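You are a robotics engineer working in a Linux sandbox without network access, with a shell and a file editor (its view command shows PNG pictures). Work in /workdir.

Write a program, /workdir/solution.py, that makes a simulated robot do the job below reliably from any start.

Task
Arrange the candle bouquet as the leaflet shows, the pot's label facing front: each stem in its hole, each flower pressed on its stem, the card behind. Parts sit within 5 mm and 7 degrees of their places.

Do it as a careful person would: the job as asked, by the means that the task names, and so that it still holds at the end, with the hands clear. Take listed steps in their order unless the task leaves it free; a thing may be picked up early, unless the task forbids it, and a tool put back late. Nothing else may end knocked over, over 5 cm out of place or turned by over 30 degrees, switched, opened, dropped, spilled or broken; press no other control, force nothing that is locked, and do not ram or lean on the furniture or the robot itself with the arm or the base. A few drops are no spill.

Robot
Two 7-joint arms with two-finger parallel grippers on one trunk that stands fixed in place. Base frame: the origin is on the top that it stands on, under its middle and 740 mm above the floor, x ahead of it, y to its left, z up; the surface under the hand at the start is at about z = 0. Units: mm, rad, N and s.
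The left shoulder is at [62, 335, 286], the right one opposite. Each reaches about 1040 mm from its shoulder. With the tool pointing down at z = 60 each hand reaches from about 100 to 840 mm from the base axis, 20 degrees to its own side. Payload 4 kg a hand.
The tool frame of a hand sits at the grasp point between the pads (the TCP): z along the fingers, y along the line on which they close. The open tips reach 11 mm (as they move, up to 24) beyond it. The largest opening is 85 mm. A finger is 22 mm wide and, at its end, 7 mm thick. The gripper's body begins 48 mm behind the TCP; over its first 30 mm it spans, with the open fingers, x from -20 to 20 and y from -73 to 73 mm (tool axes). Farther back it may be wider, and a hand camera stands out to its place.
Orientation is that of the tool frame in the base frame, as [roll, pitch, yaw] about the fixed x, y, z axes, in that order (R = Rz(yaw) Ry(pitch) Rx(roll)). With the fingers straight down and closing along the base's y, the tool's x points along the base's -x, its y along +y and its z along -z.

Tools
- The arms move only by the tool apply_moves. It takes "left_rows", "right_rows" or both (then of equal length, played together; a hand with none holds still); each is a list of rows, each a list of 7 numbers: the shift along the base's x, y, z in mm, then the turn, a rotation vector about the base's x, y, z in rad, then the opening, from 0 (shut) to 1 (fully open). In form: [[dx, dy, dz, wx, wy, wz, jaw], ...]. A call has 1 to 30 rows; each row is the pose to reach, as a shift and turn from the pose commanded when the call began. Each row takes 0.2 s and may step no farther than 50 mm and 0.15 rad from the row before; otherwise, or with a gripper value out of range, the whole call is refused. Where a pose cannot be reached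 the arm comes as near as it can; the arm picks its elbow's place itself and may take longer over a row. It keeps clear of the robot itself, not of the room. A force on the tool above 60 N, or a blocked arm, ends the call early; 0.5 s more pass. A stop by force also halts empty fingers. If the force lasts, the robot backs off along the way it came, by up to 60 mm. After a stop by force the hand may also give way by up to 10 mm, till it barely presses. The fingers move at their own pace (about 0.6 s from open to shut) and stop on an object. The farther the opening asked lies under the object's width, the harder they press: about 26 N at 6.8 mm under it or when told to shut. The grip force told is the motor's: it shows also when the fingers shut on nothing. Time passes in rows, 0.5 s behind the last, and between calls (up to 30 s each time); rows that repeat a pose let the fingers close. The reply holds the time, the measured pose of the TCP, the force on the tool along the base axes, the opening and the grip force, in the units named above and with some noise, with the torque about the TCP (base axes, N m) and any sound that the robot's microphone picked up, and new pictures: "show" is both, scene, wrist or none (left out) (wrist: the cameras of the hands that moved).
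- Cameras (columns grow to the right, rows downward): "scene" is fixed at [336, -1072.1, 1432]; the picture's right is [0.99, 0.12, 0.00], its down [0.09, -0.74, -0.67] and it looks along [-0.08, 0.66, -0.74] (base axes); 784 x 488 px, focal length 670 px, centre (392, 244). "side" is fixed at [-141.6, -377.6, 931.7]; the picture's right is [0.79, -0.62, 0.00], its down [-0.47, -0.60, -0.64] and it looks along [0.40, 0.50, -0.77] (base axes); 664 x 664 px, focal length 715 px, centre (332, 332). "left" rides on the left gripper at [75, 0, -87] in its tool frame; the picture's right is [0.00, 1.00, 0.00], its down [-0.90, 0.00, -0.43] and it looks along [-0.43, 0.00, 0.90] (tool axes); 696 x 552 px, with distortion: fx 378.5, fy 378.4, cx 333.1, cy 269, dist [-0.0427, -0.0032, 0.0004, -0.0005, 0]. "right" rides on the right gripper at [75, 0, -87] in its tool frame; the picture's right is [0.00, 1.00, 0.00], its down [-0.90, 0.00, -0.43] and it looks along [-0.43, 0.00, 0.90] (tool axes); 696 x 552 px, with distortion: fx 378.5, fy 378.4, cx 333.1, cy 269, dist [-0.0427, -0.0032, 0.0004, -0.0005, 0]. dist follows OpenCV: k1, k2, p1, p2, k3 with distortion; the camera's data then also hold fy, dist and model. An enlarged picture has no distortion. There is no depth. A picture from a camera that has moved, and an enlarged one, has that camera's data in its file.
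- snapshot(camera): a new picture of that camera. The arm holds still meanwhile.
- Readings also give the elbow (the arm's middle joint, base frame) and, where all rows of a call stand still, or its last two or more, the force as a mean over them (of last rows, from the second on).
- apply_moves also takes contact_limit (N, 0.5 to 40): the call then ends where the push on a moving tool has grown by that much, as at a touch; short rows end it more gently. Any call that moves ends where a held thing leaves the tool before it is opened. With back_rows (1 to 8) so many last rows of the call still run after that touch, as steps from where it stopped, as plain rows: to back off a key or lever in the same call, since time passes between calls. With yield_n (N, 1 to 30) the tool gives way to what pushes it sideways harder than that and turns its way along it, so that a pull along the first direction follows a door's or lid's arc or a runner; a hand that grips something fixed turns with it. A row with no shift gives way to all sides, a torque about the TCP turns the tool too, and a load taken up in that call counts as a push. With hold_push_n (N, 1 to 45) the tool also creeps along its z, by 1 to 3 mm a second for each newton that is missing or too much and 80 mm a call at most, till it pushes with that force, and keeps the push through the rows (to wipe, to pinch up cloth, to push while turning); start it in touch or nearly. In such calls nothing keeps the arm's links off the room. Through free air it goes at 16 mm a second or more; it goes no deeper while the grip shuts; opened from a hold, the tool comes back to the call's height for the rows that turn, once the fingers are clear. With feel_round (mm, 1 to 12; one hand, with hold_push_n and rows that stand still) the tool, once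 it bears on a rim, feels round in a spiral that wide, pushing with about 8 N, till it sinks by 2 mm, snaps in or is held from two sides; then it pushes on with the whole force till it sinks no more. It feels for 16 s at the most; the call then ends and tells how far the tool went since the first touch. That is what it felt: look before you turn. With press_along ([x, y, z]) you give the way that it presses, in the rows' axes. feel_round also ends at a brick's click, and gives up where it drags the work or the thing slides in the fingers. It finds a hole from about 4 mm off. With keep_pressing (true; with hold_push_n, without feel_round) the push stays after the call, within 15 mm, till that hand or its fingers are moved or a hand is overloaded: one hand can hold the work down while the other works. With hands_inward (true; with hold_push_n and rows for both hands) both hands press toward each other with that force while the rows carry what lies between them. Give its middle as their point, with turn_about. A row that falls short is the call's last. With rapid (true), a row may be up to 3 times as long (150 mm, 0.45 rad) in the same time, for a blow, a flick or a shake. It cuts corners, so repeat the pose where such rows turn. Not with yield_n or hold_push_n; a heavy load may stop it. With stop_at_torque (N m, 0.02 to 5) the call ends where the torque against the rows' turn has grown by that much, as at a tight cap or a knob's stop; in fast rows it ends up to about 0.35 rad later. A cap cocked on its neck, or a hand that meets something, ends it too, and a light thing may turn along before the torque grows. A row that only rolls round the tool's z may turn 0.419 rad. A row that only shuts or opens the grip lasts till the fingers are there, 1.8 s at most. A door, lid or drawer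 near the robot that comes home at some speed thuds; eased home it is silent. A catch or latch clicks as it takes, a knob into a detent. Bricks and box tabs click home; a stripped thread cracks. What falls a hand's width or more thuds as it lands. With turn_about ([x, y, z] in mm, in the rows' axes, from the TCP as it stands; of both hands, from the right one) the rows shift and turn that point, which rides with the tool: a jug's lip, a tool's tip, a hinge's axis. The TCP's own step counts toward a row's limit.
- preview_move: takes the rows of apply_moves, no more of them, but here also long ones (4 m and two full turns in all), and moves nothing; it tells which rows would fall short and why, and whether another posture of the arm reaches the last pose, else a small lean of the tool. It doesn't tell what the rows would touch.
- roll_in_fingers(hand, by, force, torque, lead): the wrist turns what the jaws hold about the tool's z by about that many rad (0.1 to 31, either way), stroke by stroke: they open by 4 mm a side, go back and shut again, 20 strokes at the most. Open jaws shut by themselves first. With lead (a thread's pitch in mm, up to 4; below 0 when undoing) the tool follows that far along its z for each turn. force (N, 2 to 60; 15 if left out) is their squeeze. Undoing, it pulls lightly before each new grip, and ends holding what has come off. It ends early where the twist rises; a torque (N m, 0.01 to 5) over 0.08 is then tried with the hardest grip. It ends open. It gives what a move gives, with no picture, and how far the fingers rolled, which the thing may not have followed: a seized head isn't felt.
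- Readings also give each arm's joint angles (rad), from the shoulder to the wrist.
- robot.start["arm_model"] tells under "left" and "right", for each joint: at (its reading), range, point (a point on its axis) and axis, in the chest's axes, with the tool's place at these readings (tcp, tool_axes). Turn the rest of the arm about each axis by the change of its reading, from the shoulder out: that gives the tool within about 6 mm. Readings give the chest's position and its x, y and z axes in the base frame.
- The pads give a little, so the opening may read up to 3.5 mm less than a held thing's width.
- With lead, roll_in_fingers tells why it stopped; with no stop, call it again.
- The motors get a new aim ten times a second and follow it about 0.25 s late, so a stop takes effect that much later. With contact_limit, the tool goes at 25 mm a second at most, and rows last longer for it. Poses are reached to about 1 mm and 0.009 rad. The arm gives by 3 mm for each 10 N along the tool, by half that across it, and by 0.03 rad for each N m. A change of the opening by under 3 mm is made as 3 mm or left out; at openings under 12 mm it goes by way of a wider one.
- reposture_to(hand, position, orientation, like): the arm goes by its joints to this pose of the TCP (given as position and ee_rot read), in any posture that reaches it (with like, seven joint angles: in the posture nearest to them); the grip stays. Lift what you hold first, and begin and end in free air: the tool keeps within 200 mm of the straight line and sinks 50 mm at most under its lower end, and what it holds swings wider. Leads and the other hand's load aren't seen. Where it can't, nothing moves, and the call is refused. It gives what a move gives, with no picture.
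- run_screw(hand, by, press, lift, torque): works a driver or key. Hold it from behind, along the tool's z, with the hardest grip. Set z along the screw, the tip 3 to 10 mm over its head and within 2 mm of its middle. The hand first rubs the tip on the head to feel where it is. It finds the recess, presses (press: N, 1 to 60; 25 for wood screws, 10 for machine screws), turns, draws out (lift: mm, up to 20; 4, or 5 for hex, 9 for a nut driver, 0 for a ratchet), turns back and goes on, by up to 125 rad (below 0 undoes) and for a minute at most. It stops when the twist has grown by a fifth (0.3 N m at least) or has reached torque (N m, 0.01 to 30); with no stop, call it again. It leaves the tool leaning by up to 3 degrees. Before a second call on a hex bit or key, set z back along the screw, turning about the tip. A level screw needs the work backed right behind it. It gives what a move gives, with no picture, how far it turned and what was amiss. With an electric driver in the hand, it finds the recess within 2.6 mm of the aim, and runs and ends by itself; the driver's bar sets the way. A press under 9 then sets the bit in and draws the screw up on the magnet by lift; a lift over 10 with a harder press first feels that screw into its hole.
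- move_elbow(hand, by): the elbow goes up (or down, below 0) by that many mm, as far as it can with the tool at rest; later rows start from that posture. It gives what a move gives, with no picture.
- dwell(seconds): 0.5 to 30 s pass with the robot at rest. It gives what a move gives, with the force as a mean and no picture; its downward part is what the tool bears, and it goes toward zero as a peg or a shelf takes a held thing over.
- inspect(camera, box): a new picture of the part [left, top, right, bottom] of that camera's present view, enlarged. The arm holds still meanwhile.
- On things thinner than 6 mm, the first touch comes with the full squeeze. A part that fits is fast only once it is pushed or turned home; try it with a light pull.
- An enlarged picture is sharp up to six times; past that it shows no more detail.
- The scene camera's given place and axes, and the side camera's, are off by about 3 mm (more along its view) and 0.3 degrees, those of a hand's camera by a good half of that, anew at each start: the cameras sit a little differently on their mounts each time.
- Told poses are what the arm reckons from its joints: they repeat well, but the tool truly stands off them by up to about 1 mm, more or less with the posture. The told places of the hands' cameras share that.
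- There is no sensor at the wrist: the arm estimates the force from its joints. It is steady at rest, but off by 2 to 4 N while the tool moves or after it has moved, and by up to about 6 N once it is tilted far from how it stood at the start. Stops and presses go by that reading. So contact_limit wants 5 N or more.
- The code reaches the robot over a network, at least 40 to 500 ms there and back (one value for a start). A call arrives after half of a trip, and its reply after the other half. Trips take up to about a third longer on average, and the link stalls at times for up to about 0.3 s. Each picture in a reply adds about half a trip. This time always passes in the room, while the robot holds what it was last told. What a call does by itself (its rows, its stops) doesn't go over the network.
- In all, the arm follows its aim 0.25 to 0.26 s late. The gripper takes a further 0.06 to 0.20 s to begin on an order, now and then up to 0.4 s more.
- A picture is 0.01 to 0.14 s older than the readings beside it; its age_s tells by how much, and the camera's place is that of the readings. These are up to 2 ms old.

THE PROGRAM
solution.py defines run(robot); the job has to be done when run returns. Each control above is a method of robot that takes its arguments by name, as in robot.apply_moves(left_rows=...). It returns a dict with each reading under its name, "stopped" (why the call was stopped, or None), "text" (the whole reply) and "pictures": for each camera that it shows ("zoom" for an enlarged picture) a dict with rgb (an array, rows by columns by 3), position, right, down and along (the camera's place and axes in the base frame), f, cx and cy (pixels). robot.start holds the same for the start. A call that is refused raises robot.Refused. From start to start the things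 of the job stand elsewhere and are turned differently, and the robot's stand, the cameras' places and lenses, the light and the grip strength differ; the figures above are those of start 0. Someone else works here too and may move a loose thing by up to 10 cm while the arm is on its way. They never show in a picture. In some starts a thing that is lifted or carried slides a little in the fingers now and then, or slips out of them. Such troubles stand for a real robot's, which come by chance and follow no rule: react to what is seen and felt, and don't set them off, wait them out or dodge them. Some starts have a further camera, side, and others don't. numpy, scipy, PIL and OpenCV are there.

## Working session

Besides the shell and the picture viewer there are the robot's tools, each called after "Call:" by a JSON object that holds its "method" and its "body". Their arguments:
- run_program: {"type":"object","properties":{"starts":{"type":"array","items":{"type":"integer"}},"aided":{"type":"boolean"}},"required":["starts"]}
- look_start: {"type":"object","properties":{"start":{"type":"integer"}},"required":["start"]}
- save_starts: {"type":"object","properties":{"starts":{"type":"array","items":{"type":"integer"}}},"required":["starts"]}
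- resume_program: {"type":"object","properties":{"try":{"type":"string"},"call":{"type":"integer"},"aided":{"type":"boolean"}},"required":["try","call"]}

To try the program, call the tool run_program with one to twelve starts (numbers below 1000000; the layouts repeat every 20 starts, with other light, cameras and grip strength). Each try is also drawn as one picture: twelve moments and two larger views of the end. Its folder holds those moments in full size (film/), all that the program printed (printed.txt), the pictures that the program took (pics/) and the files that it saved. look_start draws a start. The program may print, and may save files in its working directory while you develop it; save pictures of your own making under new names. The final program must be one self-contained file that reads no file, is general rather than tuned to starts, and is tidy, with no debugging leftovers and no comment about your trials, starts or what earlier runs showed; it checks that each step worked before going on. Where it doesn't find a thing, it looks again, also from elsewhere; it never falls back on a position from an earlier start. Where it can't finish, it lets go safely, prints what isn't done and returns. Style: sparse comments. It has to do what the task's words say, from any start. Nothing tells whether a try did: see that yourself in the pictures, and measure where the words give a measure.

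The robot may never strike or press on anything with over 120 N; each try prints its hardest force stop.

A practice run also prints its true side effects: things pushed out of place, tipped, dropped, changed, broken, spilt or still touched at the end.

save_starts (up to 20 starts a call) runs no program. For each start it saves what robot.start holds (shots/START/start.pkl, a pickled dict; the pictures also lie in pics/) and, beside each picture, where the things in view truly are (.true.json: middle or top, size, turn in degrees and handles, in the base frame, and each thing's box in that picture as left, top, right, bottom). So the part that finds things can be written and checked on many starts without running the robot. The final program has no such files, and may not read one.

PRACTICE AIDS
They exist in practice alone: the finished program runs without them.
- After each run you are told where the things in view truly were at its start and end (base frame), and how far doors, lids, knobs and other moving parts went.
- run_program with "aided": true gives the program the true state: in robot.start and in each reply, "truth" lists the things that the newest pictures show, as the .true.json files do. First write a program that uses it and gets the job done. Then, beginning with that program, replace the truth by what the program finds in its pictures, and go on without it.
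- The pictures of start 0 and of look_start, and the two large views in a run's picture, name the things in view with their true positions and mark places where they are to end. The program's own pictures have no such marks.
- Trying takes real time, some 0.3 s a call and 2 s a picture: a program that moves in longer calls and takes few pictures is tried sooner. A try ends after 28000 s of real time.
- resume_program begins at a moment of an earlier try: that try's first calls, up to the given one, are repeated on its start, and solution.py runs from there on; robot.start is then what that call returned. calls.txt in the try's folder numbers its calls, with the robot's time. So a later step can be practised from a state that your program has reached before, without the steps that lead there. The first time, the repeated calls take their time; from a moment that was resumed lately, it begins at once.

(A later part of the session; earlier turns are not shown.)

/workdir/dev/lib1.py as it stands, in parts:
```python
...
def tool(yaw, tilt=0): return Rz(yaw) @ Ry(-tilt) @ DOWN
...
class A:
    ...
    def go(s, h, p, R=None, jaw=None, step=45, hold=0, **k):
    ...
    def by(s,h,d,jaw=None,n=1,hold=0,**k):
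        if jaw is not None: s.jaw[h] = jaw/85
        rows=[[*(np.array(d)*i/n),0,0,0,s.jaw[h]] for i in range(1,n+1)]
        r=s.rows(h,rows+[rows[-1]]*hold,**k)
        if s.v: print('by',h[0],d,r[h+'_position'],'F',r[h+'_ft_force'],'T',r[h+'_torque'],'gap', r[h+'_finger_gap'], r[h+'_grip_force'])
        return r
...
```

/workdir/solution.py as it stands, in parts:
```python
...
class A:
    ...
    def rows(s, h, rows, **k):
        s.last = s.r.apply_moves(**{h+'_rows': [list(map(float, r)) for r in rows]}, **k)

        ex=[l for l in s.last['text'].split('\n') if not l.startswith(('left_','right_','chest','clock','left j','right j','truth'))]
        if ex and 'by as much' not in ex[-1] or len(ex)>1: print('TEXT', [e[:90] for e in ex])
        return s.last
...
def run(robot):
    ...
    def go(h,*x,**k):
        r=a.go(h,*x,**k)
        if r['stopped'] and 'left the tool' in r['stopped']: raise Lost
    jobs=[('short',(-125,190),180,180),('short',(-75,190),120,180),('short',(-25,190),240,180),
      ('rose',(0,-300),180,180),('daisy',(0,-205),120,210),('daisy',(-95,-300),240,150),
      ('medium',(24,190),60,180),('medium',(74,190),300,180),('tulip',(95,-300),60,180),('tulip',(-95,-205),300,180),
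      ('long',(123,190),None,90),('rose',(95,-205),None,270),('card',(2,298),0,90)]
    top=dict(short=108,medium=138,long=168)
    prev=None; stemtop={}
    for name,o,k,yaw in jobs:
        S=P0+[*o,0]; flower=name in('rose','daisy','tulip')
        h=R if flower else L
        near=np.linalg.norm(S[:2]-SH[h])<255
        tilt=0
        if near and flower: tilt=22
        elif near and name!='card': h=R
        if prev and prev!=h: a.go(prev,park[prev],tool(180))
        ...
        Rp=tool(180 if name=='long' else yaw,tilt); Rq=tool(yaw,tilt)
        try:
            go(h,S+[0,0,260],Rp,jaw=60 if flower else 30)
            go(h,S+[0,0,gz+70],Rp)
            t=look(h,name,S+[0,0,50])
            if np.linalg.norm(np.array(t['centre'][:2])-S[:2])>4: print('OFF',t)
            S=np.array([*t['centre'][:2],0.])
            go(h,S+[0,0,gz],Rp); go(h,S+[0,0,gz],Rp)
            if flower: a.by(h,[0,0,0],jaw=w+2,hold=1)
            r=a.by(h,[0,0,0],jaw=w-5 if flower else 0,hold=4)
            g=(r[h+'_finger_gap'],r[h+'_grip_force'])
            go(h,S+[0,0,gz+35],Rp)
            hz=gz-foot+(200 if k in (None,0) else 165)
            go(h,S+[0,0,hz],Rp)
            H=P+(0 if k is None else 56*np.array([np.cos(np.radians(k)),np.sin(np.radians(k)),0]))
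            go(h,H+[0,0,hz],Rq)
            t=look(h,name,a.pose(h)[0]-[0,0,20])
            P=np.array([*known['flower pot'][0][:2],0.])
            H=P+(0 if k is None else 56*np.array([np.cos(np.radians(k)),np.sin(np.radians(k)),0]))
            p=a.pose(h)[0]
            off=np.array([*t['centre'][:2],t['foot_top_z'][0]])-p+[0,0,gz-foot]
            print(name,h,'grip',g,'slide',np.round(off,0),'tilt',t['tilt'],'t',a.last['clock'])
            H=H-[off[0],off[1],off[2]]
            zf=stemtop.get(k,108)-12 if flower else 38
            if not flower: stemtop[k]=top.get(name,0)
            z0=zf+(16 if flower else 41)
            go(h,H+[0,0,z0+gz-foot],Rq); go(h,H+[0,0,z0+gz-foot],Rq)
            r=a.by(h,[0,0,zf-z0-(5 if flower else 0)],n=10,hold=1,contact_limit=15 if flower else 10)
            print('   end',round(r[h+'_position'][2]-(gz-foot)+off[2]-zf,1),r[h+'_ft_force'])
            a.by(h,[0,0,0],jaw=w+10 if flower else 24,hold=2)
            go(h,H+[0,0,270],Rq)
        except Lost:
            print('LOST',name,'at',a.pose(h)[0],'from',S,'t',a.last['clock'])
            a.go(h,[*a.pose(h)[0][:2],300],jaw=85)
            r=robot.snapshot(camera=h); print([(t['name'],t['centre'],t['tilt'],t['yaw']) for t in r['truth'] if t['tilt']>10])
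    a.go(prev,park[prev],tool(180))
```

Call:
{"method": "run_program", "body": {"starts": [0,1,2,3,5,8], "aided": true}}

```text
start 0: the program ran to its end; ended at 388 s after 213 calls; force stops 0; side effects: none; picture: runs/007_start0/film.png
truly, at the start (base frame, mm): long stem middle [438.0, 220.0, 78.0], turned -90.0 degrees; medium stem middle [339.0, 221.0, 63.0], turned -90.0 degrees; medium stem middle [389.0, 221.0, 63.0], turned -90.0 degrees; short stem middle [240.0, 220.0, 48.0], turned -90.0 degrees; short stem middle [190.0, 220.0, 48.0], turned -90.0 degrees; short stem middle [290.0, 220.0, 48.0], turned -90.0 degrees; card pick middle [317.0, 329.0, 98.0], turned -90.0 degrees; wax rose middle [315.0, -270.0, 49.0], turned -90.0 degrees; wax tulip middle [410.0, -270.0, 51.0], turned -90.0 degrees; wax tulip middle [220.0, -175.0, 51.0], turned -90.0 degrees; wax daisy middle [220.0, -270.0, 45.0], turned -90.0 degrees; wax rose middle [410.0, -175.0, 49.0], turned -90.0 degrees; wax daisy middle [315.0, -175.0, 45.0], turned -90.0 degrees; flower pot middle [315.0, 30.0, 44.0], turned -90.0 degrees; bouquet leaflet middle [585.0, 30.0, 133.0], turned -90.0 degrees; pale work board middle [315.0, 30.0, 19.0], turned -90.0 degrees
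truly, at the end (base frame, mm): long stem middle [316.0, 30.0, 103.0], turned 177.0 degrees; medium stem middle [342.0, 78.0, 88.0], turned -93.0 degrees; medium stem middle [342.0, -18.0, 88.0], turned -91.0 degrees; short stem middle [287.0, 78.0, 73.0], turned -88.0 degrees; short stem middle [259.0, 30.0, 73.0], turned -90.0 degrees; short stem middle [288.0, -18.0, 73.0], turned -89.0 degrees; card pick middle [371.0, 28.0, 123.0], turned -90.0 degrees; wax rose middle [260.0, 31.0, 122.0], turned -90.0 degrees; wax tulip middle [340.0, 78.0, 154.0], turned -89.0 degrees; wax tulip middle [339.0, -18.0, 154.0], turned -90.0 degrees; wax daisy middle [289.0, -18.0, 118.0], turned -90.0 degrees; wax rose middle [318.0, 31.0, 182.0], turned -90.0 degrees; wax daisy middle [288.0, 77.0, 118.0], turned -90.0 degrees; flower pot middle [315.0, 30.0, 44.0], turned -90.0 degrees
short right grip (6.7, 25.8) slide [0. 0. 0.] tilt 0 t 31.7
   end -0.2 [0.1, -0.6, -0.1]
short right grip (6.7, 25.3) slide [0. 0. 0.] tilt 0 t 57.6
   end 0.2 [-2.5, -0.3, -0.8]
short right grip (6.7, 25.3) slide [-0.  0. -1.] tilt 0 t 82.9
   end -0.0 [-1.0, 0.2, 0.6]
rose right grip (42.2, 12.2) slide [-0.  0.  0.] tilt 1 t 109.0
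TEXT ['heard: snap']
   end 0.0 [0.1, -0.9, 8.7]
daisy right grip (43.7, 12.0) slide [-0. -0. -1.] tilt 1 t 136.8
TEXT ['heard: snap']
   end -0.4 [-0.1, -1.4, 8.6]
daisy right grip (43.7, 12.3) slide [-0.  0. -0.] tilt 1 t 165.6
TEXT ['heard: snap']
   end -0.7 [-1.0, -2.4, 11.5]
medium left grip (6.7, 25.2) slide [0. 1. 0.] tilt 3 t 195.3
   end 0.5 [0.1, 1.1, -0.2]
medium left grip (6.7, 24.8) slide [-0.  0. -1.] tilt 1 t 220.4
   end -0.3 [1.3, 0.6, 0.6]
tulip right grip (34.4, 12.0) slide [-1.  1.  0.] tilt 0 t 253.3
TEXT ['heard: snap']
   end 0.5 [-1.1, -0.5, 8.9]
tulip right grip (34.4, 11.8) slide [ 0.  1. -1.] tilt 2 t 281.2
TEXT ['heard: snap']
   end -0.6 [-1.2, -1.4, 9.6]
long left grip (6.7, 25.9) slide [ 1.  2. -0.] tilt 2 t 310.2
   end 0.4 [1.1, 0.9, 0.7]
rose right grip (42.2, 12.9) slide [-0.  1. -1.] tilt 1 t 343.1
TEXT ['heard: snap']
   end 0.1 [0.0, -1.8, 7.8]
card left grip (8.1, 25.4) slide [ 0.  1. -1.] tilt 1 t 373.6
   end -0.2 [-0.1, 0.0, 0.6]

start 1: the program ran to its end; ended at 302 s after 215 calls; force stops 0; side effects: none; picture: runs/007_start1/film.png
truly, at the start (base frame, mm): long stem middle [438.0, 120.0, 78.0], turned -90.0 degrees; medium stem middle [339.0, 121.0, 63.0], turned -90.0 degrees; medium stem middle [389.0, 121.0, 63.0], turned -90.0 degrees; short stem middle [240.0, 120.0, 48.0], turned -90.0 degrees; short stem middle [190.0, 120.0, 48.0], turned -90.0 degrees; short stem middle [290.0, 120.0, 48.0], turned -90.0 degrees; card pick middle [317.0, 229.0, 98.0], turned -90.0 degrees; wax rose middle [315.0, -370.0, 49.0], turned -90.0 degrees; wax tulip middle [410.0, -370.0, 51.0], turned -90.0 degrees; wax tulip middle [220.0, -275.0, 51.0], turned -90.0 degrees; wax daisy middle [220.0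, -370.0, 45.0], turned -90.0 degrees; wax rose middle [410.0, -275.0, 49.0], turned -90.0 degrees; wax daisy middle [315.0, -275.0, 45.0], turned -90.0 degrees; bouquet leaflet middle [585.0, -102.0, 133.0], turned -90.0 degrees; flower pot middle [315.0, -70.0, 44.0], turned -90.0 degrees; pale work board middle [315.0, -70.0, 19.0], turned -90.0 degrees
truly, at the end (base frame, mm): long stem middle [316.0, -69.0, 103.0], turned 180.0 degrees; medium stem middle [343.0, -21.0, 88.0], turned -93.0 degrees; medium stem middle [342.0, -118.0, 88.0], turned -93.0 degrees; short stem middle [287.0, -22.0, 73.0], turned -92.0 degrees; short stem middle [260.0, -70.0, 73.0], turned -88.0 degrees; short stem middle [286.0, -119.0, 73.0], turned -91.0 degrees; card pick middle [372.0, -69.0, 123.0], turned -90.0 degrees; wax rose middle [261.0, -69.0, 122.0], turned -90.0 degrees; wax tulip middle [344.0, -18.0, 155.0], turned -91.0 degrees; wax tulip middle [339.0, -118.0, 154.0], turned -89.0 degrees; wax daisy middle [285.0, -119.0, 118.0], turned -89.0 degrees; wax rose middle [317.0, -67.0, 182.0], turned -90.0 degrees; wax daisy middle [287.0, -23.0, 118.0], turned -90.0 degrees; flower pot middle [315.0, -70.0, 44.0], turned -90.0 degrees
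short right grip (6.8, 25.9) slide [-0. -1.  0.] tilt 0 t 27.4
   end 0.3 [1.8, -2.0, 3.0]
short left grip (6.8, 25.5) slide [ 1. -0.  1.] tilt 1 t 49.4
   end 0.2 [0.8, 2.1, 3.2]
short left grip (6.8, 25.2) slide [-1.  0. -0.] tilt 1 t 67.1
   end -0.1 [-0.1, 1.4, 1.5]
rose right grip (42.4, 11.8) slide [-1. -1.  0.] tilt 0 t 89.4
TEXT ['heard: snap']
   end 0.1 [2.2, -2.7, 12.6]
daisy right grip (44.0, 12.7) slide [ 0. -0. -0.] tilt 0 t 110.3
TEXT ['heard: snap']
   end -0.1 [1.1, -2.6, 11.6]
daisy right grip (44.0, 12.4) slide [-0. -1. -2.] tilt 0 t 132.2
TEXT ['heard: snap']
   end 0.2 [0.3, -4.5, 13.8]
medium left grip (6.8, 25.8) slide [ 0.  0. -1.] tilt 2 t 155.2
   end 0.3 [0.0, 3.2, 2.2]
medium left grip (6.8, 25.5) slide [-0. -0.  0.] tilt 2 t 174.8
   end -0.1 [0.6, 0.8, 2.0]
tulip right grip (34.4, 12.2) slide [-1.  0. -1.] tilt 1 t 199.4
   end 1.1 [1.5, -2.1, 15.4]
tulip right grip (34.4, 11.8) slide [-0. -0. -0.] tilt 0 t 220.6
TEXT ['heard: snap']
   end 0.2 [-0.2, -1.6, 13.0]
long left grip (6.8, 24.8) slide [-0.  0.  0.] tilt 2 t 244.1
   end 0.4 [-1.8, 0.3, 2.1]
rose right grip (42.0, 12.1) slide [ 0.  1. -1.] tilt 2 t 268.3
TEXT ['heard: snap']
   end -0.2 [1.8, -2.9, 12.6]
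card left grip (8.0, 25.8) slide [ 0. -0. -0.] tilt 1 t 290.7
   end 0.2 [-0.3, 1.6, 1.5]

start 2: the program ran to its end; ended at 304 s after 215 calls; force stops 0; side effects: none; picture: runs/007_start2/film.png
truly, at the start (base frame, mm): long stem middle [488.0, 220.0, 78.0], turned -90.0 degrees; medium stem middle [389.0, 221.0, 63.0], turned -90.0 degrees; medium stem middle [439.0, 221.0, 63.0], turned -90.0 degrees; short stem middle [290.0, 220.0, 48.0], turned -90.0 degrees; short stem middle [240.0, 220.0, 48.0], turned -90.0 degrees; short stem middle [340.0, 220.0, 48.0], turned -90.0 degrees; card pick middle [367.0, 328.0, 98.0], turned -90.0 degrees; wax rose middle [365.0, -270.0, 49.0], turned -90.0 degrees; wax tulip middle [460.0, -270.0, 51.0], turned -90.0 degrees; wax tulip middle [270.0, -175.0, 51.0], turned -90.0 degrees; wax daisy middle [270.0, -270.0, 45.0], turned -90.0 degrees; wax rose middle [460.0, -175.0, 49.0], turned -90.0 degrees; wax daisy middle [365.0, -175.0, 45.0], turned -90.0 degrees; flower pot middle [365.0, 30.0, 44.0], turned -90.0 degrees; pale work board middle [365.0, 30.0, 19.0], turned -90.0 degrees; bouquet leaflet middle [635.0, 30.0, 133.0], turned -90.0 degrees
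truly, at the end (base frame, mm): long stem middle [366.0, 30.0, 103.0], turned 179.0 degrees; medium stem middle [393.0, 78.0, 88.0], turned -90.0 degrees; medium stem middle [392.0, -19.0, 88.0], turned -90.0 degrees; short stem middle [336.0, 78.0, 73.0], turned -90.0 degrees; short stem middle [308.0, 30.0, 73.0], turned -90.0 degrees; short stem middle [338.0, -19.0, 73.0], turned -90.0 degrees; card pick middle [422.0, 30.0, 123.0], turned -90.0 degrees; wax rose middle [307.0, 30.0, 122.0], turned -91.0 degrees; wax tulip middle [392.0, 76.0, 154.0], turned -90.0 degrees; wax tulip middle [390.0, -19.0, 154.0], turned -90.0 degrees; wax daisy middle [339.0, -19.0, 118.0], turned -90.0 degrees; wax rose middle [367.0, 32.0, 183.0], turned -90.0 degrees; wax daisy middle [335.0, 79.0, 119.0], turned -90.0 degrees; flower pot middle [365.0, 30.0, 44.0], turned -90.0 degrees
short right grip (6.8, 35.9) slide [ 0.  1. -1.] tilt 0 t 27.4
   end 0.4 [-1.6, 1.9, -0.3]
short right grip (6.8, 36.2) slide [1. 0. 1.] tilt 1 t 46.4
   end 0.5 [-0.7, 1.0, -0.4]
short left grip (6.8, 35.4) slide [-0. -0.  0.] tilt 0 t 68.8
   end 0.6 [-2.3, -0.7, 3.6]
rose right grip (42.0, 19.4) slide [-0. -0. -0.] tilt 1 t 92.5
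TEXT ['heard: snap']
   end 0.1 [-1.8, -0.4, 8.3]
daisy right grip (43.6, 21.2) slide [-0. -0. -1.] tilt 1 t 114.0
   end 0.1 [-0.2, -0.4, 6.9]
daisy right grip (43.6, 20.9) slide [-0.  1. -0.] tilt 0 t 136.5
TEXT ['heard: snap']
   end 0.4 [-0.2, 0.9, 9.6]
medium left grip (6.8, 36.3) slide [-0.  0.  0.] tilt 2 t 157.8
   end 0.4 [-1.8, 0.5, 1.6]
medium left grip (6.8, 36.6) slide [ 0. -1.  0.] tilt 2 t 176.0
   end 0.3 [-1.9, -0.8, 0.5]
tulip right grip (34.4, 17.9) slide [-0.  0.  0.] tilt 0 t 199.7
TEXT ['heard: snap']
   end 0.1 [-1.9, -0.1, 8.3]
tulip right grip (34.4, 19.4) slide [0. 0. 0.] tilt 0 t 221.2
TEXT ['heard: snap']
   end 1.2 [-1.5, -0.8, 8.9]
long left grip (6.8, 36.5) slide [ 0.  0. -0.] tilt 2 t 245.2
   end 0.7 [0.1, 0.6, -0.2]
rose right grip (42.0, 17.6) slide [ 0.  0. -0.] tilt 0 t 271.5
   end 10.3 [-2.1, 0.1, -0.5]
card left grip (8.0, 37.0) slide [-0. -0. -0.] tilt 1 t 293.7
   end 0.4 [-2.9, 1.6, -0.5]

start 3: the program ran to its end; ended at 331 s after 215 calls; force stops 0; side effects: none; picture: runs/007_start3/film.png
truly, at the start (base frame, mm): long stem middle [438.0, 170.0, 78.0], turned -90.0 degrees; medium stem middle [339.0, 171.0, 63.0], turned -90.0 degrees; medium stem middle [389.0, 171.0, 63.0], turned -90.0 degrees; short stem middle [240.0, 170.0, 48.0], turned -90.0 degrees; short stem middle [190.0, 170.0, 48.0], turned -90.0 degrees; short stem middle [290.0, 170.0, 48.0], turned -90.0 degrees; card pick middle [317.0, 279.0, 98.0], turned -90.0 degrees; wax rose middle [315.0, -320.0, 49.0], turned -90.0 degrees; wax tulip middle [410.0, -320.0, 51.0], turned -90.0 degrees; wax tulip middle [220.0, -225.0, 51.0], turned -90.0 degrees; wax daisy middle [220.0, -320.0, 45.0], turned -90.0 degrees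; wax rose middle [410.0, -225.0, 49.0], turned -90.0 degrees; wax daisy middle [315.0, -225.0, 45.0], turned -90.0 degrees; flower pot middle [315.0, -20.0, 44.0], turned -90.0 degrees; pale work board middle [315.0, -20.0, 19.0], turned -90.0 degrees; bouquet leaflet middle [592.0, -14.0, 133.0], turned -90.0 degrees
truly, at the end (base frame, mm): long stem middle [315.0, -21.0, 103.0], turned 174.0 degrees; medium stem middle [342.0, 28.0, 88.0], turned -91.0 degrees; medium stem middle [342.0, -69.0, 88.0], turned -96.0 degrees; short stem middle [286.0, 28.0, 73.0], turned -89.0 degrees; short stem middle [259.0, -20.0, 73.0], turned -91.0 degrees; short stem middle [286.0, -69.0, 73.0], turned -92.0 degrees; card pick middle [372.0, -21.0, 123.0], turned -90.0 degrees; wax rose middle [259.0, -22.0, 122.0], turned -90.0 degrees; wax tulip middle [340.0, 27.0, 154.0], turned -90.0 degrees; wax tulip middle [341.0, -69.0, 154.0], turned -90.0 degrees; wax daisy middle [285.0, -69.0, 118.0], turned -85.0 degrees; wax rose middle [314.0, -21.0, 183.0], turned -91.0 degrees; wax daisy middle [285.0, 28.0, 118.0], turned -84.0 degrees; flower pot middle [315.0, -20.0, 44.0], turned -90.0 degrees
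short right grip (6.8, 28.0) slide [-0.  0.  0.] tilt 0 t 28.0
   end 0.2 [1.5, 0.4, 0.0]
short right grip (6.8, 28.7) slide [-1.  0. -0.] tilt 0 t 48.1
   end 0.4 [1.1, 0.7, -0.2]
short left grip (6.8, 28.3) slide [ 0. -1.  0.] tilt 1 t 72.3
   end 0.5 [0.4, 1.2, 1.6]
rose right grip (42.2, 14.7) slide [-0. -0. -1.] tilt 2 t 97.2
TEXT ['heard: snap']
   end -0.4 [1.6, 0.3, 9.6]
daisy right grip (43.5, 16.4) slide [ 0. -0.  1.] tilt 1 t 120.8
TEXT ['heard: snap']
   end 0.5 [0.1, -0.1, 12.5]
daisy right grip (43.5, 13.3) slide [0. 0. 0.] tilt 1 t 143.2
TEXT ['heard: snap']
   end 0.4 [0.2, 0.2, 13.9]
medium left grip (6.8, 28.6) slide [-0. -1. -0.] tilt 2 t 167.4
   end -0.2 [-1.3, -2.0, 1.6]
medium left grip (6.8, 28.5) slide [-2.  0.  0.] tilt 1 t 187.9
   end 0.6 [1.8, 2.8, 1.4]
tulip right grip (34.3, 13.6) slide [ 1. -0. -0.] tilt 0 t 214.1
TEXT ['heard: snap']
   end 0.7 [0.5, -0.1, 10.3]
tulip right grip (34.3, 15.2) slide [-1. -0. -0.] tilt 0 t 237.1
TEXT ['heard: snap']
   end 0.5 [1.1, 1.6, 10.7]
long left grip (6.8, 28.4) slide [ 0.  1. -0.] tilt 2 t 264.5
   end 0.1 [0.0, -0.1, 1.3]
rose right grip (42.2, 13.6) slide [ 0.  1. -1.] tilt 1 t 292.8
   end 7.9 [0.3, 1.1, -0.2]
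card left grip (8.2, 28.5) slide [-0. -1. -1.] tilt 1 t 317.6
   end -0.4 [0.4, 0.5, 0.9]

start 5: the program ran to its end; ended at 349 s after 214 calls; force stops 0; side effects: none; picture: runs/007_start5/film.png
truly, at the start (base frame, mm): long stem middle [488.0, 120.0, 78.0], turned -90.0 degrees; medium stem middle [389.0, 121.0, 63.0], turned -90.0 degrees; medium stem middle [439.0, 121.0, 63.0], turned -90.0 degrees; short stem middle [290.0, 120.0, 48.0], turned -90.0 degrees; short stem middle [240.0, 120.0, 48.0], turned -90.0 degrees; short stem middle [340.0, 120.0, 48.0], turned -90.0 degrees; card pick middle [367.0, 228.0, 98.0], turned -90.0 degrees; wax rose middle [365.0, -370.0, 49.0], turned -90.0 degrees; wax tulip middle [460.0, -370.0, 51.0], turned -90.0 degrees; wax tulip middle [270.0, -275.0, 51.0], turned -90.0 degrees; wax daisy middle [270.0, -370.0, 45.0], turned -90.0 degrees; wax rose middle [460.0, -275.0, 49.0], turned -90.0 degrees; wax daisy middle [365.0, -275.0, 45.0], turned -90.0 degrees; flower pot middle [365.0, -70.0, 44.0], turned -90.0 degrees; bouquet leaflet middle [639.0, -98.0, 133.0], turned -90.0 degrees; pale work board middle [365.0, -70.0, 19.0], turned -90.0 degrees
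truly, at the end (base frame, mm): long stem middle [364.0, -69.0, 103.0], turned 180.0 degrees; medium stem middle [394.0, -21.0, 88.0], turned -90.0 degrees; medium stem middle [393.0, -119.0, 88.0], turned -91.0 degrees; short stem middle [336.0, -22.0, 73.0], turned -90.0 degrees; short stem middle [309.0, -70.0, 73.0], turned -90.0 degrees; short stem middle [336.0, -118.0, 73.0], turned -92.0 degrees; card pick middle [420.0, -72.0, 123.0], turned -90.0 degrees; wax rose middle [309.0, -72.0, 122.0], turned -90.0 degrees; wax tulip middle [396.0, -20.0, 155.0], turned -89.0 degrees; wax tulip middle [392.0, -121.0, 154.0], turned -89.0 degrees; wax daisy middle [335.0, -118.0, 118.0], turned -90.0 degrees; wax rose middle [362.0, -69.0, 182.0], turned -90.0 degrees; wax daisy middle [335.0, -22.0, 118.0], turned -90.0 degrees; flower pot middle [365.0, -70.0, 44.0], turned -90.0 degrees
short left grip (6.7, 39.5) slide [-1.  0. -1.] tilt 1 t 29.1
   end -0.1 [-1.5, 0.8, -0.8]
short left grip (6.7, 39.2) slide [-0. -1.  1.] tilt 0 t 51.8
   end 0.7 [-1.1, 0.3, 4.2]
short left grip (6.7, 39.0) slide [-1.  0.  0.] tilt 1 t 75.0
   end -0.4 [-2.7, 0.8, 1.1]
rose right grip (42.0, 18.6) slide [-1. -0. -1.] tilt 1 t 101.8
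TEXT ['heard: snap']
   end -0.6 [-1.1, -2.6, 9.5]
daisy right grip (43.7, 18.5) slide [-0. -1. -0.] tilt 1 t 125.8
TEXT ['heard: snap']
   end 0.2 [-2.2, -0.3, 9.6]
daisy right grip (43.7, 19.2) slide [-1.  1. -1.] tilt 1 t 151.4
TEXT ['heard: snap']
   end 0.1 [-2.6, 0.3, 12.4]
medium left grip (6.7, 39.2) slide [ 0.  1. -0.] tilt 1 t 178.0
   end -0.2 [-1.5, 1.2, 3.5]
medium left grip (6.7, 39.4) slide [ 0. -0. -1.] tilt 1 t 199.4
   end 0.4 [-0.1, 0.0, 2.4]
tulip right grip (34.4, 15.3) slide [-1. -0. -1.] tilt 0 t 227.7
   end 0.6 [-2.6, -1.0, 9.2]
tulip right grip (34.4, 18.5) slide [-1. -1. -2.] tilt 0 t 251.2
TEXT ['heard: snap']
   end -0.5 [-1.8, -1.4, 11.2]
long left grip (6.7, 39.5) slide [ 0.  1. -2.] tilt 3 t 278.7
   end -0.2 [-0.1, 0.9, 2.2]
rose right grip (42.0, 19.2) slide [-0. -1. -1.] tilt 0 t 307.5
TEXT ['heard: snap', 'stopped in row 11 (right hand): the force on the tool changed by as much as was asked; the']
   end 1.2 [-1.5, -1.4, 0.9]
card left grip (8.0, 39.5) slide [ 1. -0. -1.] tilt 1 t 334.8
   end -0.1 [0.0, 1.4, 0.9]

start 8: the program ran to its end; ended at 326 s after 214 calls; force stops 0; side effects: none; picture: runs/007_start8/film.png
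truly, at the start (base frame, mm): long stem middle [488.0, 20.0, 78.0], turned -90.0 degrees; medium stem middle [389.0, 21.0, 63.0], turned -90.0 degrees; medium stem middle [439.0, 21.0, 63.0], turned -90.0 degrees; short stem middle [290.0, 20.0, 48.0], turned -90.0 degrees; short stem middle [240.0, 20.0, 48.0], turned -90.0 degrees; short stem middle [340.0, 20.0, 48.0], turned -90.0 degrees; card pick middle [367.0, 128.0, 98.0], turned -90.0 degrees; wax rose middle [365.0, -470.0, 49.0], turned -90.0 degrees; wax tulip middle [460.0, -470.0, 51.0], turned -90.0 degrees; wax tulip middle [270.0, -375.0, 51.0], turned -90.0 degrees; wax daisy middle [270.0, -470.0, 45.0], turned -90.0 degrees; wax rose middle [460.0, -375.0, 49.0], turned -90.0 degrees; wax daisy middle [365.0, -375.0, 45.0], turned -90.0 degrees; flower pot middle [365.0, -170.0, 44.0], turned -90.0 degrees; pale work board middle [365.0, -170.0, 19.0], turned -90.0 degrees; bouquet leaflet middle [635.0, -170.0, 133.0], turned -90.0 degrees
truly, at the end (base frame, mm): long stem middle [366.0, -170.0, 103.0], turned 179.0 degrees; medium stem middle [394.0, -121.0, 88.0], turned -91.0 degrees; medium stem middle [393.0, -219.0, 88.0], turned -124.0 degrees; short stem middle [336.0, -122.0, 73.0], turned -91.0 degrees; short stem middle [309.0, -170.0, 73.0], turned -93.0 degrees; short stem middle [336.0, -219.0, 73.0], turned -90.0 degrees; card pick middle [420.0, -172.0, 123.0], turned -90.0 degrees; wax rose middle [310.0, -172.0, 122.0], turned -95.0 degrees; wax tulip middle [395.0, -121.0, 154.0], turned -90.0 degrees; wax tulip middle [393.0, -221.0, 154.0], turned -90.0 degrees; wax daisy middle [335.0, -219.0, 118.0], turned -90.0 degrees; wax rose middle [368.0, -169.0, 182.0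], turned -90.0 degrees; wax daisy middle [335.0, -122.0, 118.0], turned -90.0 degrees; flower pot middle [365.0, -170.0, 44.0], turned -90.0 degrees
short left grip (6.8, 28.0) slide [-0.  0. -0.] tilt 1 t 27.8
   end -0.2 [0.6, -1.1, 1.5]
short left grip (6.8, 28.7) slide [-0.  1.  0.] tilt 0 t 49.0
   end 0.4 [0.0, -0.2, 3.3]
short left grip (6.8, 28.6) slide [ 1.  0. -1.] tilt 1 t 69.2
   end 0.0 [-0.9, 0.4, 2.4]
rose right grip (42.0, 13.4) slide [ 0.  1. -2.] tilt 3 t 92.5
TEXT ['heard: snap']
   end -2.2 [-1.1, -3.0, 10.2]
daisy right grip (43.6, 13.6) slide [-0.  0. -1.] tilt 1 t 114.3
TEXT ['heard: snap']
   end -0.3 [-0.1, -1.5, 12.4]
daisy right grip (43.6, 14.0) slide [-2.  0. -1.] tilt 1 t 137.7
TEXT ['heard: snap']
   end -0.7 [-0.6, -1.7, 12.5]
medium left grip (6.8, 28.2) slide [-0. -0. -0.] tilt 1 t 161.9
   end -0.7 [0.7, 0.0, 0.0]
medium left grip (6.8, 28.7) slide [ 0. -0.  0.] tilt 2 t 184.5
   end -0.0 [0.5, 0.6, 1.3]
tulip right grip (34.4, 14.1) slide [-1.  0. -1.] tilt 0 t 211.4
TEXT ['heard: snap']
   end 0.3 [0.1, -1.9, 13.5]
tulip right grip (34.4, 12.6) slide [-1. -0. -1.] tilt 0 t 233.4
TEXT ['heard: snap']
   end 0.1 [0.1, -1.5, 12.2]
long left grip (6.8, 28.2) slide [1. 1. 0.] tilt 2 t 259.2
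   end 0.4 [-0.7, -1.8, 2.8]
rose right grip (42.0, 13.7) slide [-0. -0. -2.] tilt 1 t 286.8
TEXT ['heard: snap']
   end -0.1 [0.5, -0.7, 11.0]
card left grip (8.0, 28.7) slide [ 0.  1. -1.] tilt 1 t 313.8
   end 0.0 [-1.0, 0.3, 0.7]
```

```bash
cd /workdir; cp solution.py dev/quick_aided.py; cat dev/lib1.py > solution.py; cat >> solution.py <<'E'
def run(robot):
    a = A(robot)
    P=np.array([*[t for t in robot.start['truth'] if t['name']=='flower pot'][0]['centre'][:2],0.])
    L,R='left','right'
    a.v=False
    a.go(L,[330,P[1]+300,330],tool(180))
    a.go(R,[400,-330,320],tool(180))
    fl=[('rose',(0,-300),43,62,24),('rose',(95,-205),43,62,30),('tulip',(95,-300),35,60,26),('tulip',(-95,-205),35,60,32),('daisy',(0,-205),44,60,28),('daisy',(-95,-300),44,60,22)]
    for n,o,w,z,f in fl:
        F=P+[*o,0]; Rt=tool(180,20 if o[0]<0 else 0)
        a.go(R,F+[0,0,150],Rt,jaw=60)
        a.go(R,F+[0,0,z],Rt);a.go(R,F+[0,0,z],Rt)
        a.by(R,[0,0,0],jaw=w+2,hold=1)
        out=[]
        for d in np.arange(4,20,1.):
            r=a.by(R,[0,0,0],jaw=w-d,hold=2); out.append((d,r['right_finger_gap'],r['right_grip_force']))
            if r['right_grip_force']>f-1: break
        print(n,o,' '.join('%g:%g/%g'%x for x in out))
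        a.by(R,[0,0,0],jaw=60,hold=2)
        a.go(R,F+[0,0,150],jaw=60)
    a.go(R,P+[0,-110,150],tool(180),jaw=0)
    a.go(R,P+[0,-110,75])
    a.v=True
    a.by(R,[0,18,0],n=4,contact_limit=12)
    for i in range(4): a.by(R,[0,3,0],n=2,hold=2)
    a.by(R,[0,-20,0],n=2)
    a.by(R,[0,0,100],n=4)
E
```

```text
(no output)
```

Call:
{"method": "run_program", "body": {"starts": [5], "aided": true}}

```text
start 5: the program ran to its end; ended at 148 s after 92 calls; force stops 0; side effects: tulip1 broken; tulip2 broken; daisy5 broken; picture: runs/008_start5/film.png
truly, at the start (base frame, mm): long stem middle [488.0, 120.0, 78.0], turned -90.0 degrees; medium stem middle [389.0, 121.0, 63.0], turned -90.0 degrees; medium stem middle [439.0, 121.0, 63.0], turned -90.0 degrees; short stem middle [290.0, 120.0, 48.0], turned -90.0 degrees; short stem middle [240.0, 120.0, 48.0], turned -90.0 degrees; short stem middle [340.0, 120.0, 48.0], turned -90.0 degrees; card pick middle [367.0, 228.0, 98.0], turned -90.0 degrees; wax rose middle [365.0, -370.0, 49.0], turned -90.0 degrees; wax tulip middle [460.0, -370.0, 51.0], turned -90.0 degrees; wax tulip middle [270.0, -275.0, 51.0], turned -90.0 degrees; wax daisy middle [270.0, -370.0, 45.0], turned -90.0 degrees; wax rose middle [460.0, -275.0, 49.0], turned -90.0 degrees; wax daisy middle [365.0, -275.0, 45.0], turned -90.0 degrees; flower pot middle [365.0, -70.0, 44.0], turned -90.0 degrees; bouquet leaflet middle [639.0, -98.0, 133.0], turned -90.0 degrees; pale work board middle [365.0, -70.0, 19.0], turned -90.0 degrees
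truly, at the end (base frame, mm): long stem middle [488.0, 120.0, 78.0], turned -90.0 degrees; medium stem middle [390.0, 120.0, 63.0], turned -90.0 degrees; medium stem middle [440.0, 120.0, 63.0], turned -90.0 degrees; short stem middle [290.0, 120.0, 48.0], turned -90.0 degrees; short stem middle [240.0, 120.0, 48.0], turned -90.0 degrees; short stem middle [340.0, 120.0, 48.0], turned -90.0 degrees; card pick middle [371.0, 229.0, 97.0], turned -91.0 degrees; wax rose middle [365.0, -370.0, 49.0], turned -90.0 degrees; wax tulip middle [460.0, -370.0, 51.0], turned -90.0 degrees; wax tulip middle [270.0, -275.0, 51.0], turned -90.0 degrees; wax daisy middle [270.0, -370.0, 45.0], turned -90.0 degrees; wax rose middle [460.0, -275.0, 49.0], turned -90.0 degrees; wax daisy middle [365.0, -275.0, 45.0], turned -90.0 degrees; flower pot middle [365.0, -62.0, 44.0], turned -90.0 degrees; pale work board middle [365.0, -70.0, 19.0], turned -90.0 degrees; bouquet leaflet middle [639.0, -98.0, 133.0], turned -90.0 degrees
rose (0, -300) 4:42/10.8 5:42/14.8 6:42/22.6 7:42/22.8 8:40.7/22.1 9:39.9/22.7 10:39.7/23.6
rose (95, -205) 4:42.4/9.2 5:42/13.9 6:42/22.4 7:42/22.3 8:41.2/23.2 9:40.7/29.2
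tulip (95, -300) 4:34.4/10.9 5:34.4/18.5 6:33.6/21.5 7:33.6/21.6 8:32.3/21.7 9:32.3/20.7 10:30.4/21.7 11:30/23.5 12:29.6/30.5
tulip (-95, -205) 4:34.4/10.4 5:34.4/18.2 6:33.6/21.6 7:33.6/21.6 8:32.3/21.4 9:32.3/21.5 10:30.4/24.2 11:30.4/24.5 12:29.2/23.8 13:28.8/30.7 14:27.5/34.8
daisy (0, -205) 4:43.7/14.7 5:43.7/18.7 6:43.7/23 7:43.7/22.5 8:40.7/21.2 9:40.7/20.4 10:40.3/29.3
daisy (-95, -300) 4:43.7/14.9 5:43.7/18.8 6:43.7/22.7
by r [0, 18, 0] [365.1, -160.8, 75.4] F [-1.1, -1.5, -2.4] T [0.23, -0.25, 0.08] gap 0.0 31.9
by r [0, 3, 0] [365.3, -160.6, 75.6] F [-0.4, -6.5, -1.1] T [0.17, -0.12, -0.01] gap 0.0 32.6
by r [0, 3, 0] [365.1, -158.2, 75.8] F [0.2, -7.6, 0.1] T [0.08, -0.15, 0.01] gap 0.0 31.5
by r [0, 3, 0] [365.1, -155.3, 75.8] F [-1.8, -6.5, 0.8] T [-0.24, -0.38, 0.12] gap 0.0 31.8
by r [0, 3, 0] [365.5, -152.8, 76.2] F [-1.4, -9.2, 1.8] T [0.18, -0.37, 0.2] gap 0.0 32.0
by r [0, -20, 0] [365.5, -168.4, 74.8] F [-2.4, -0.8, -1.1] T [0.16, -0.48, -0.04] gap 0.0 32.0
by r [0, 0, 100] [365.2, -168.7, 175.6] F [-2.1, -0.4, -1.1] T [0.05, -0.45, -0.03] gap 0.0 32.5
```

```bash
cd /workdir; python3 - <<'E'
s=open('dev/quick_aided.py').read()
s=s.replace("print(name,h,'grip',g,'slide',np.round(off,0),'tilt',t['tilt'],'t',a.last['clock'])","if np.abs(off).max()>2.6 or t['tilt']>3: print(name,h,'grip',g,'slide',np.round(off,0),'tilt',t['tilt'],'t',a.last['clock'])")
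s=s.replace("            print('   end',round(r[h+'_position'][2]-(gz-foot)+off[2]-zf,1),r[h+'_ft_force'])\n","""            if flower:
                f=r[h+'_ft_force'][2]; ok='snap' in r['text']
                for i in range(5):
                    if ok or r[h+'_position'][2]-(gz-foot)+off[2]-zf>4: break
                    r=a.by(h,[0,0,-1.2],hold=1); ok='snap' in r['text']; f=r[h+'_ft_force'][2]
                snaps.append((ok,f,g[1]))
""")
s=s.replace("prev=None; stemtop={}","prev=None; stemtop={}; snaps=[]")
s=s.replace("jaw=w-5 if flower","jaw=w-6 if flower")
s=s.replace("if ex and 'by as much' not in ex[-1] or len(ex)>1: print('TEXT', [e[:90] for e in ex])","ex=[e for e in ex if 'by as much' not in e and e!='heard: snap']\n        if ex: print('TEXT', [e[:90] for e in ex])")
s+="    print(' '.join('%d/%g/%g'%x for x in snaps))\n"
open('solution.py','w').write(s)
E
```

```text
(no output)
```

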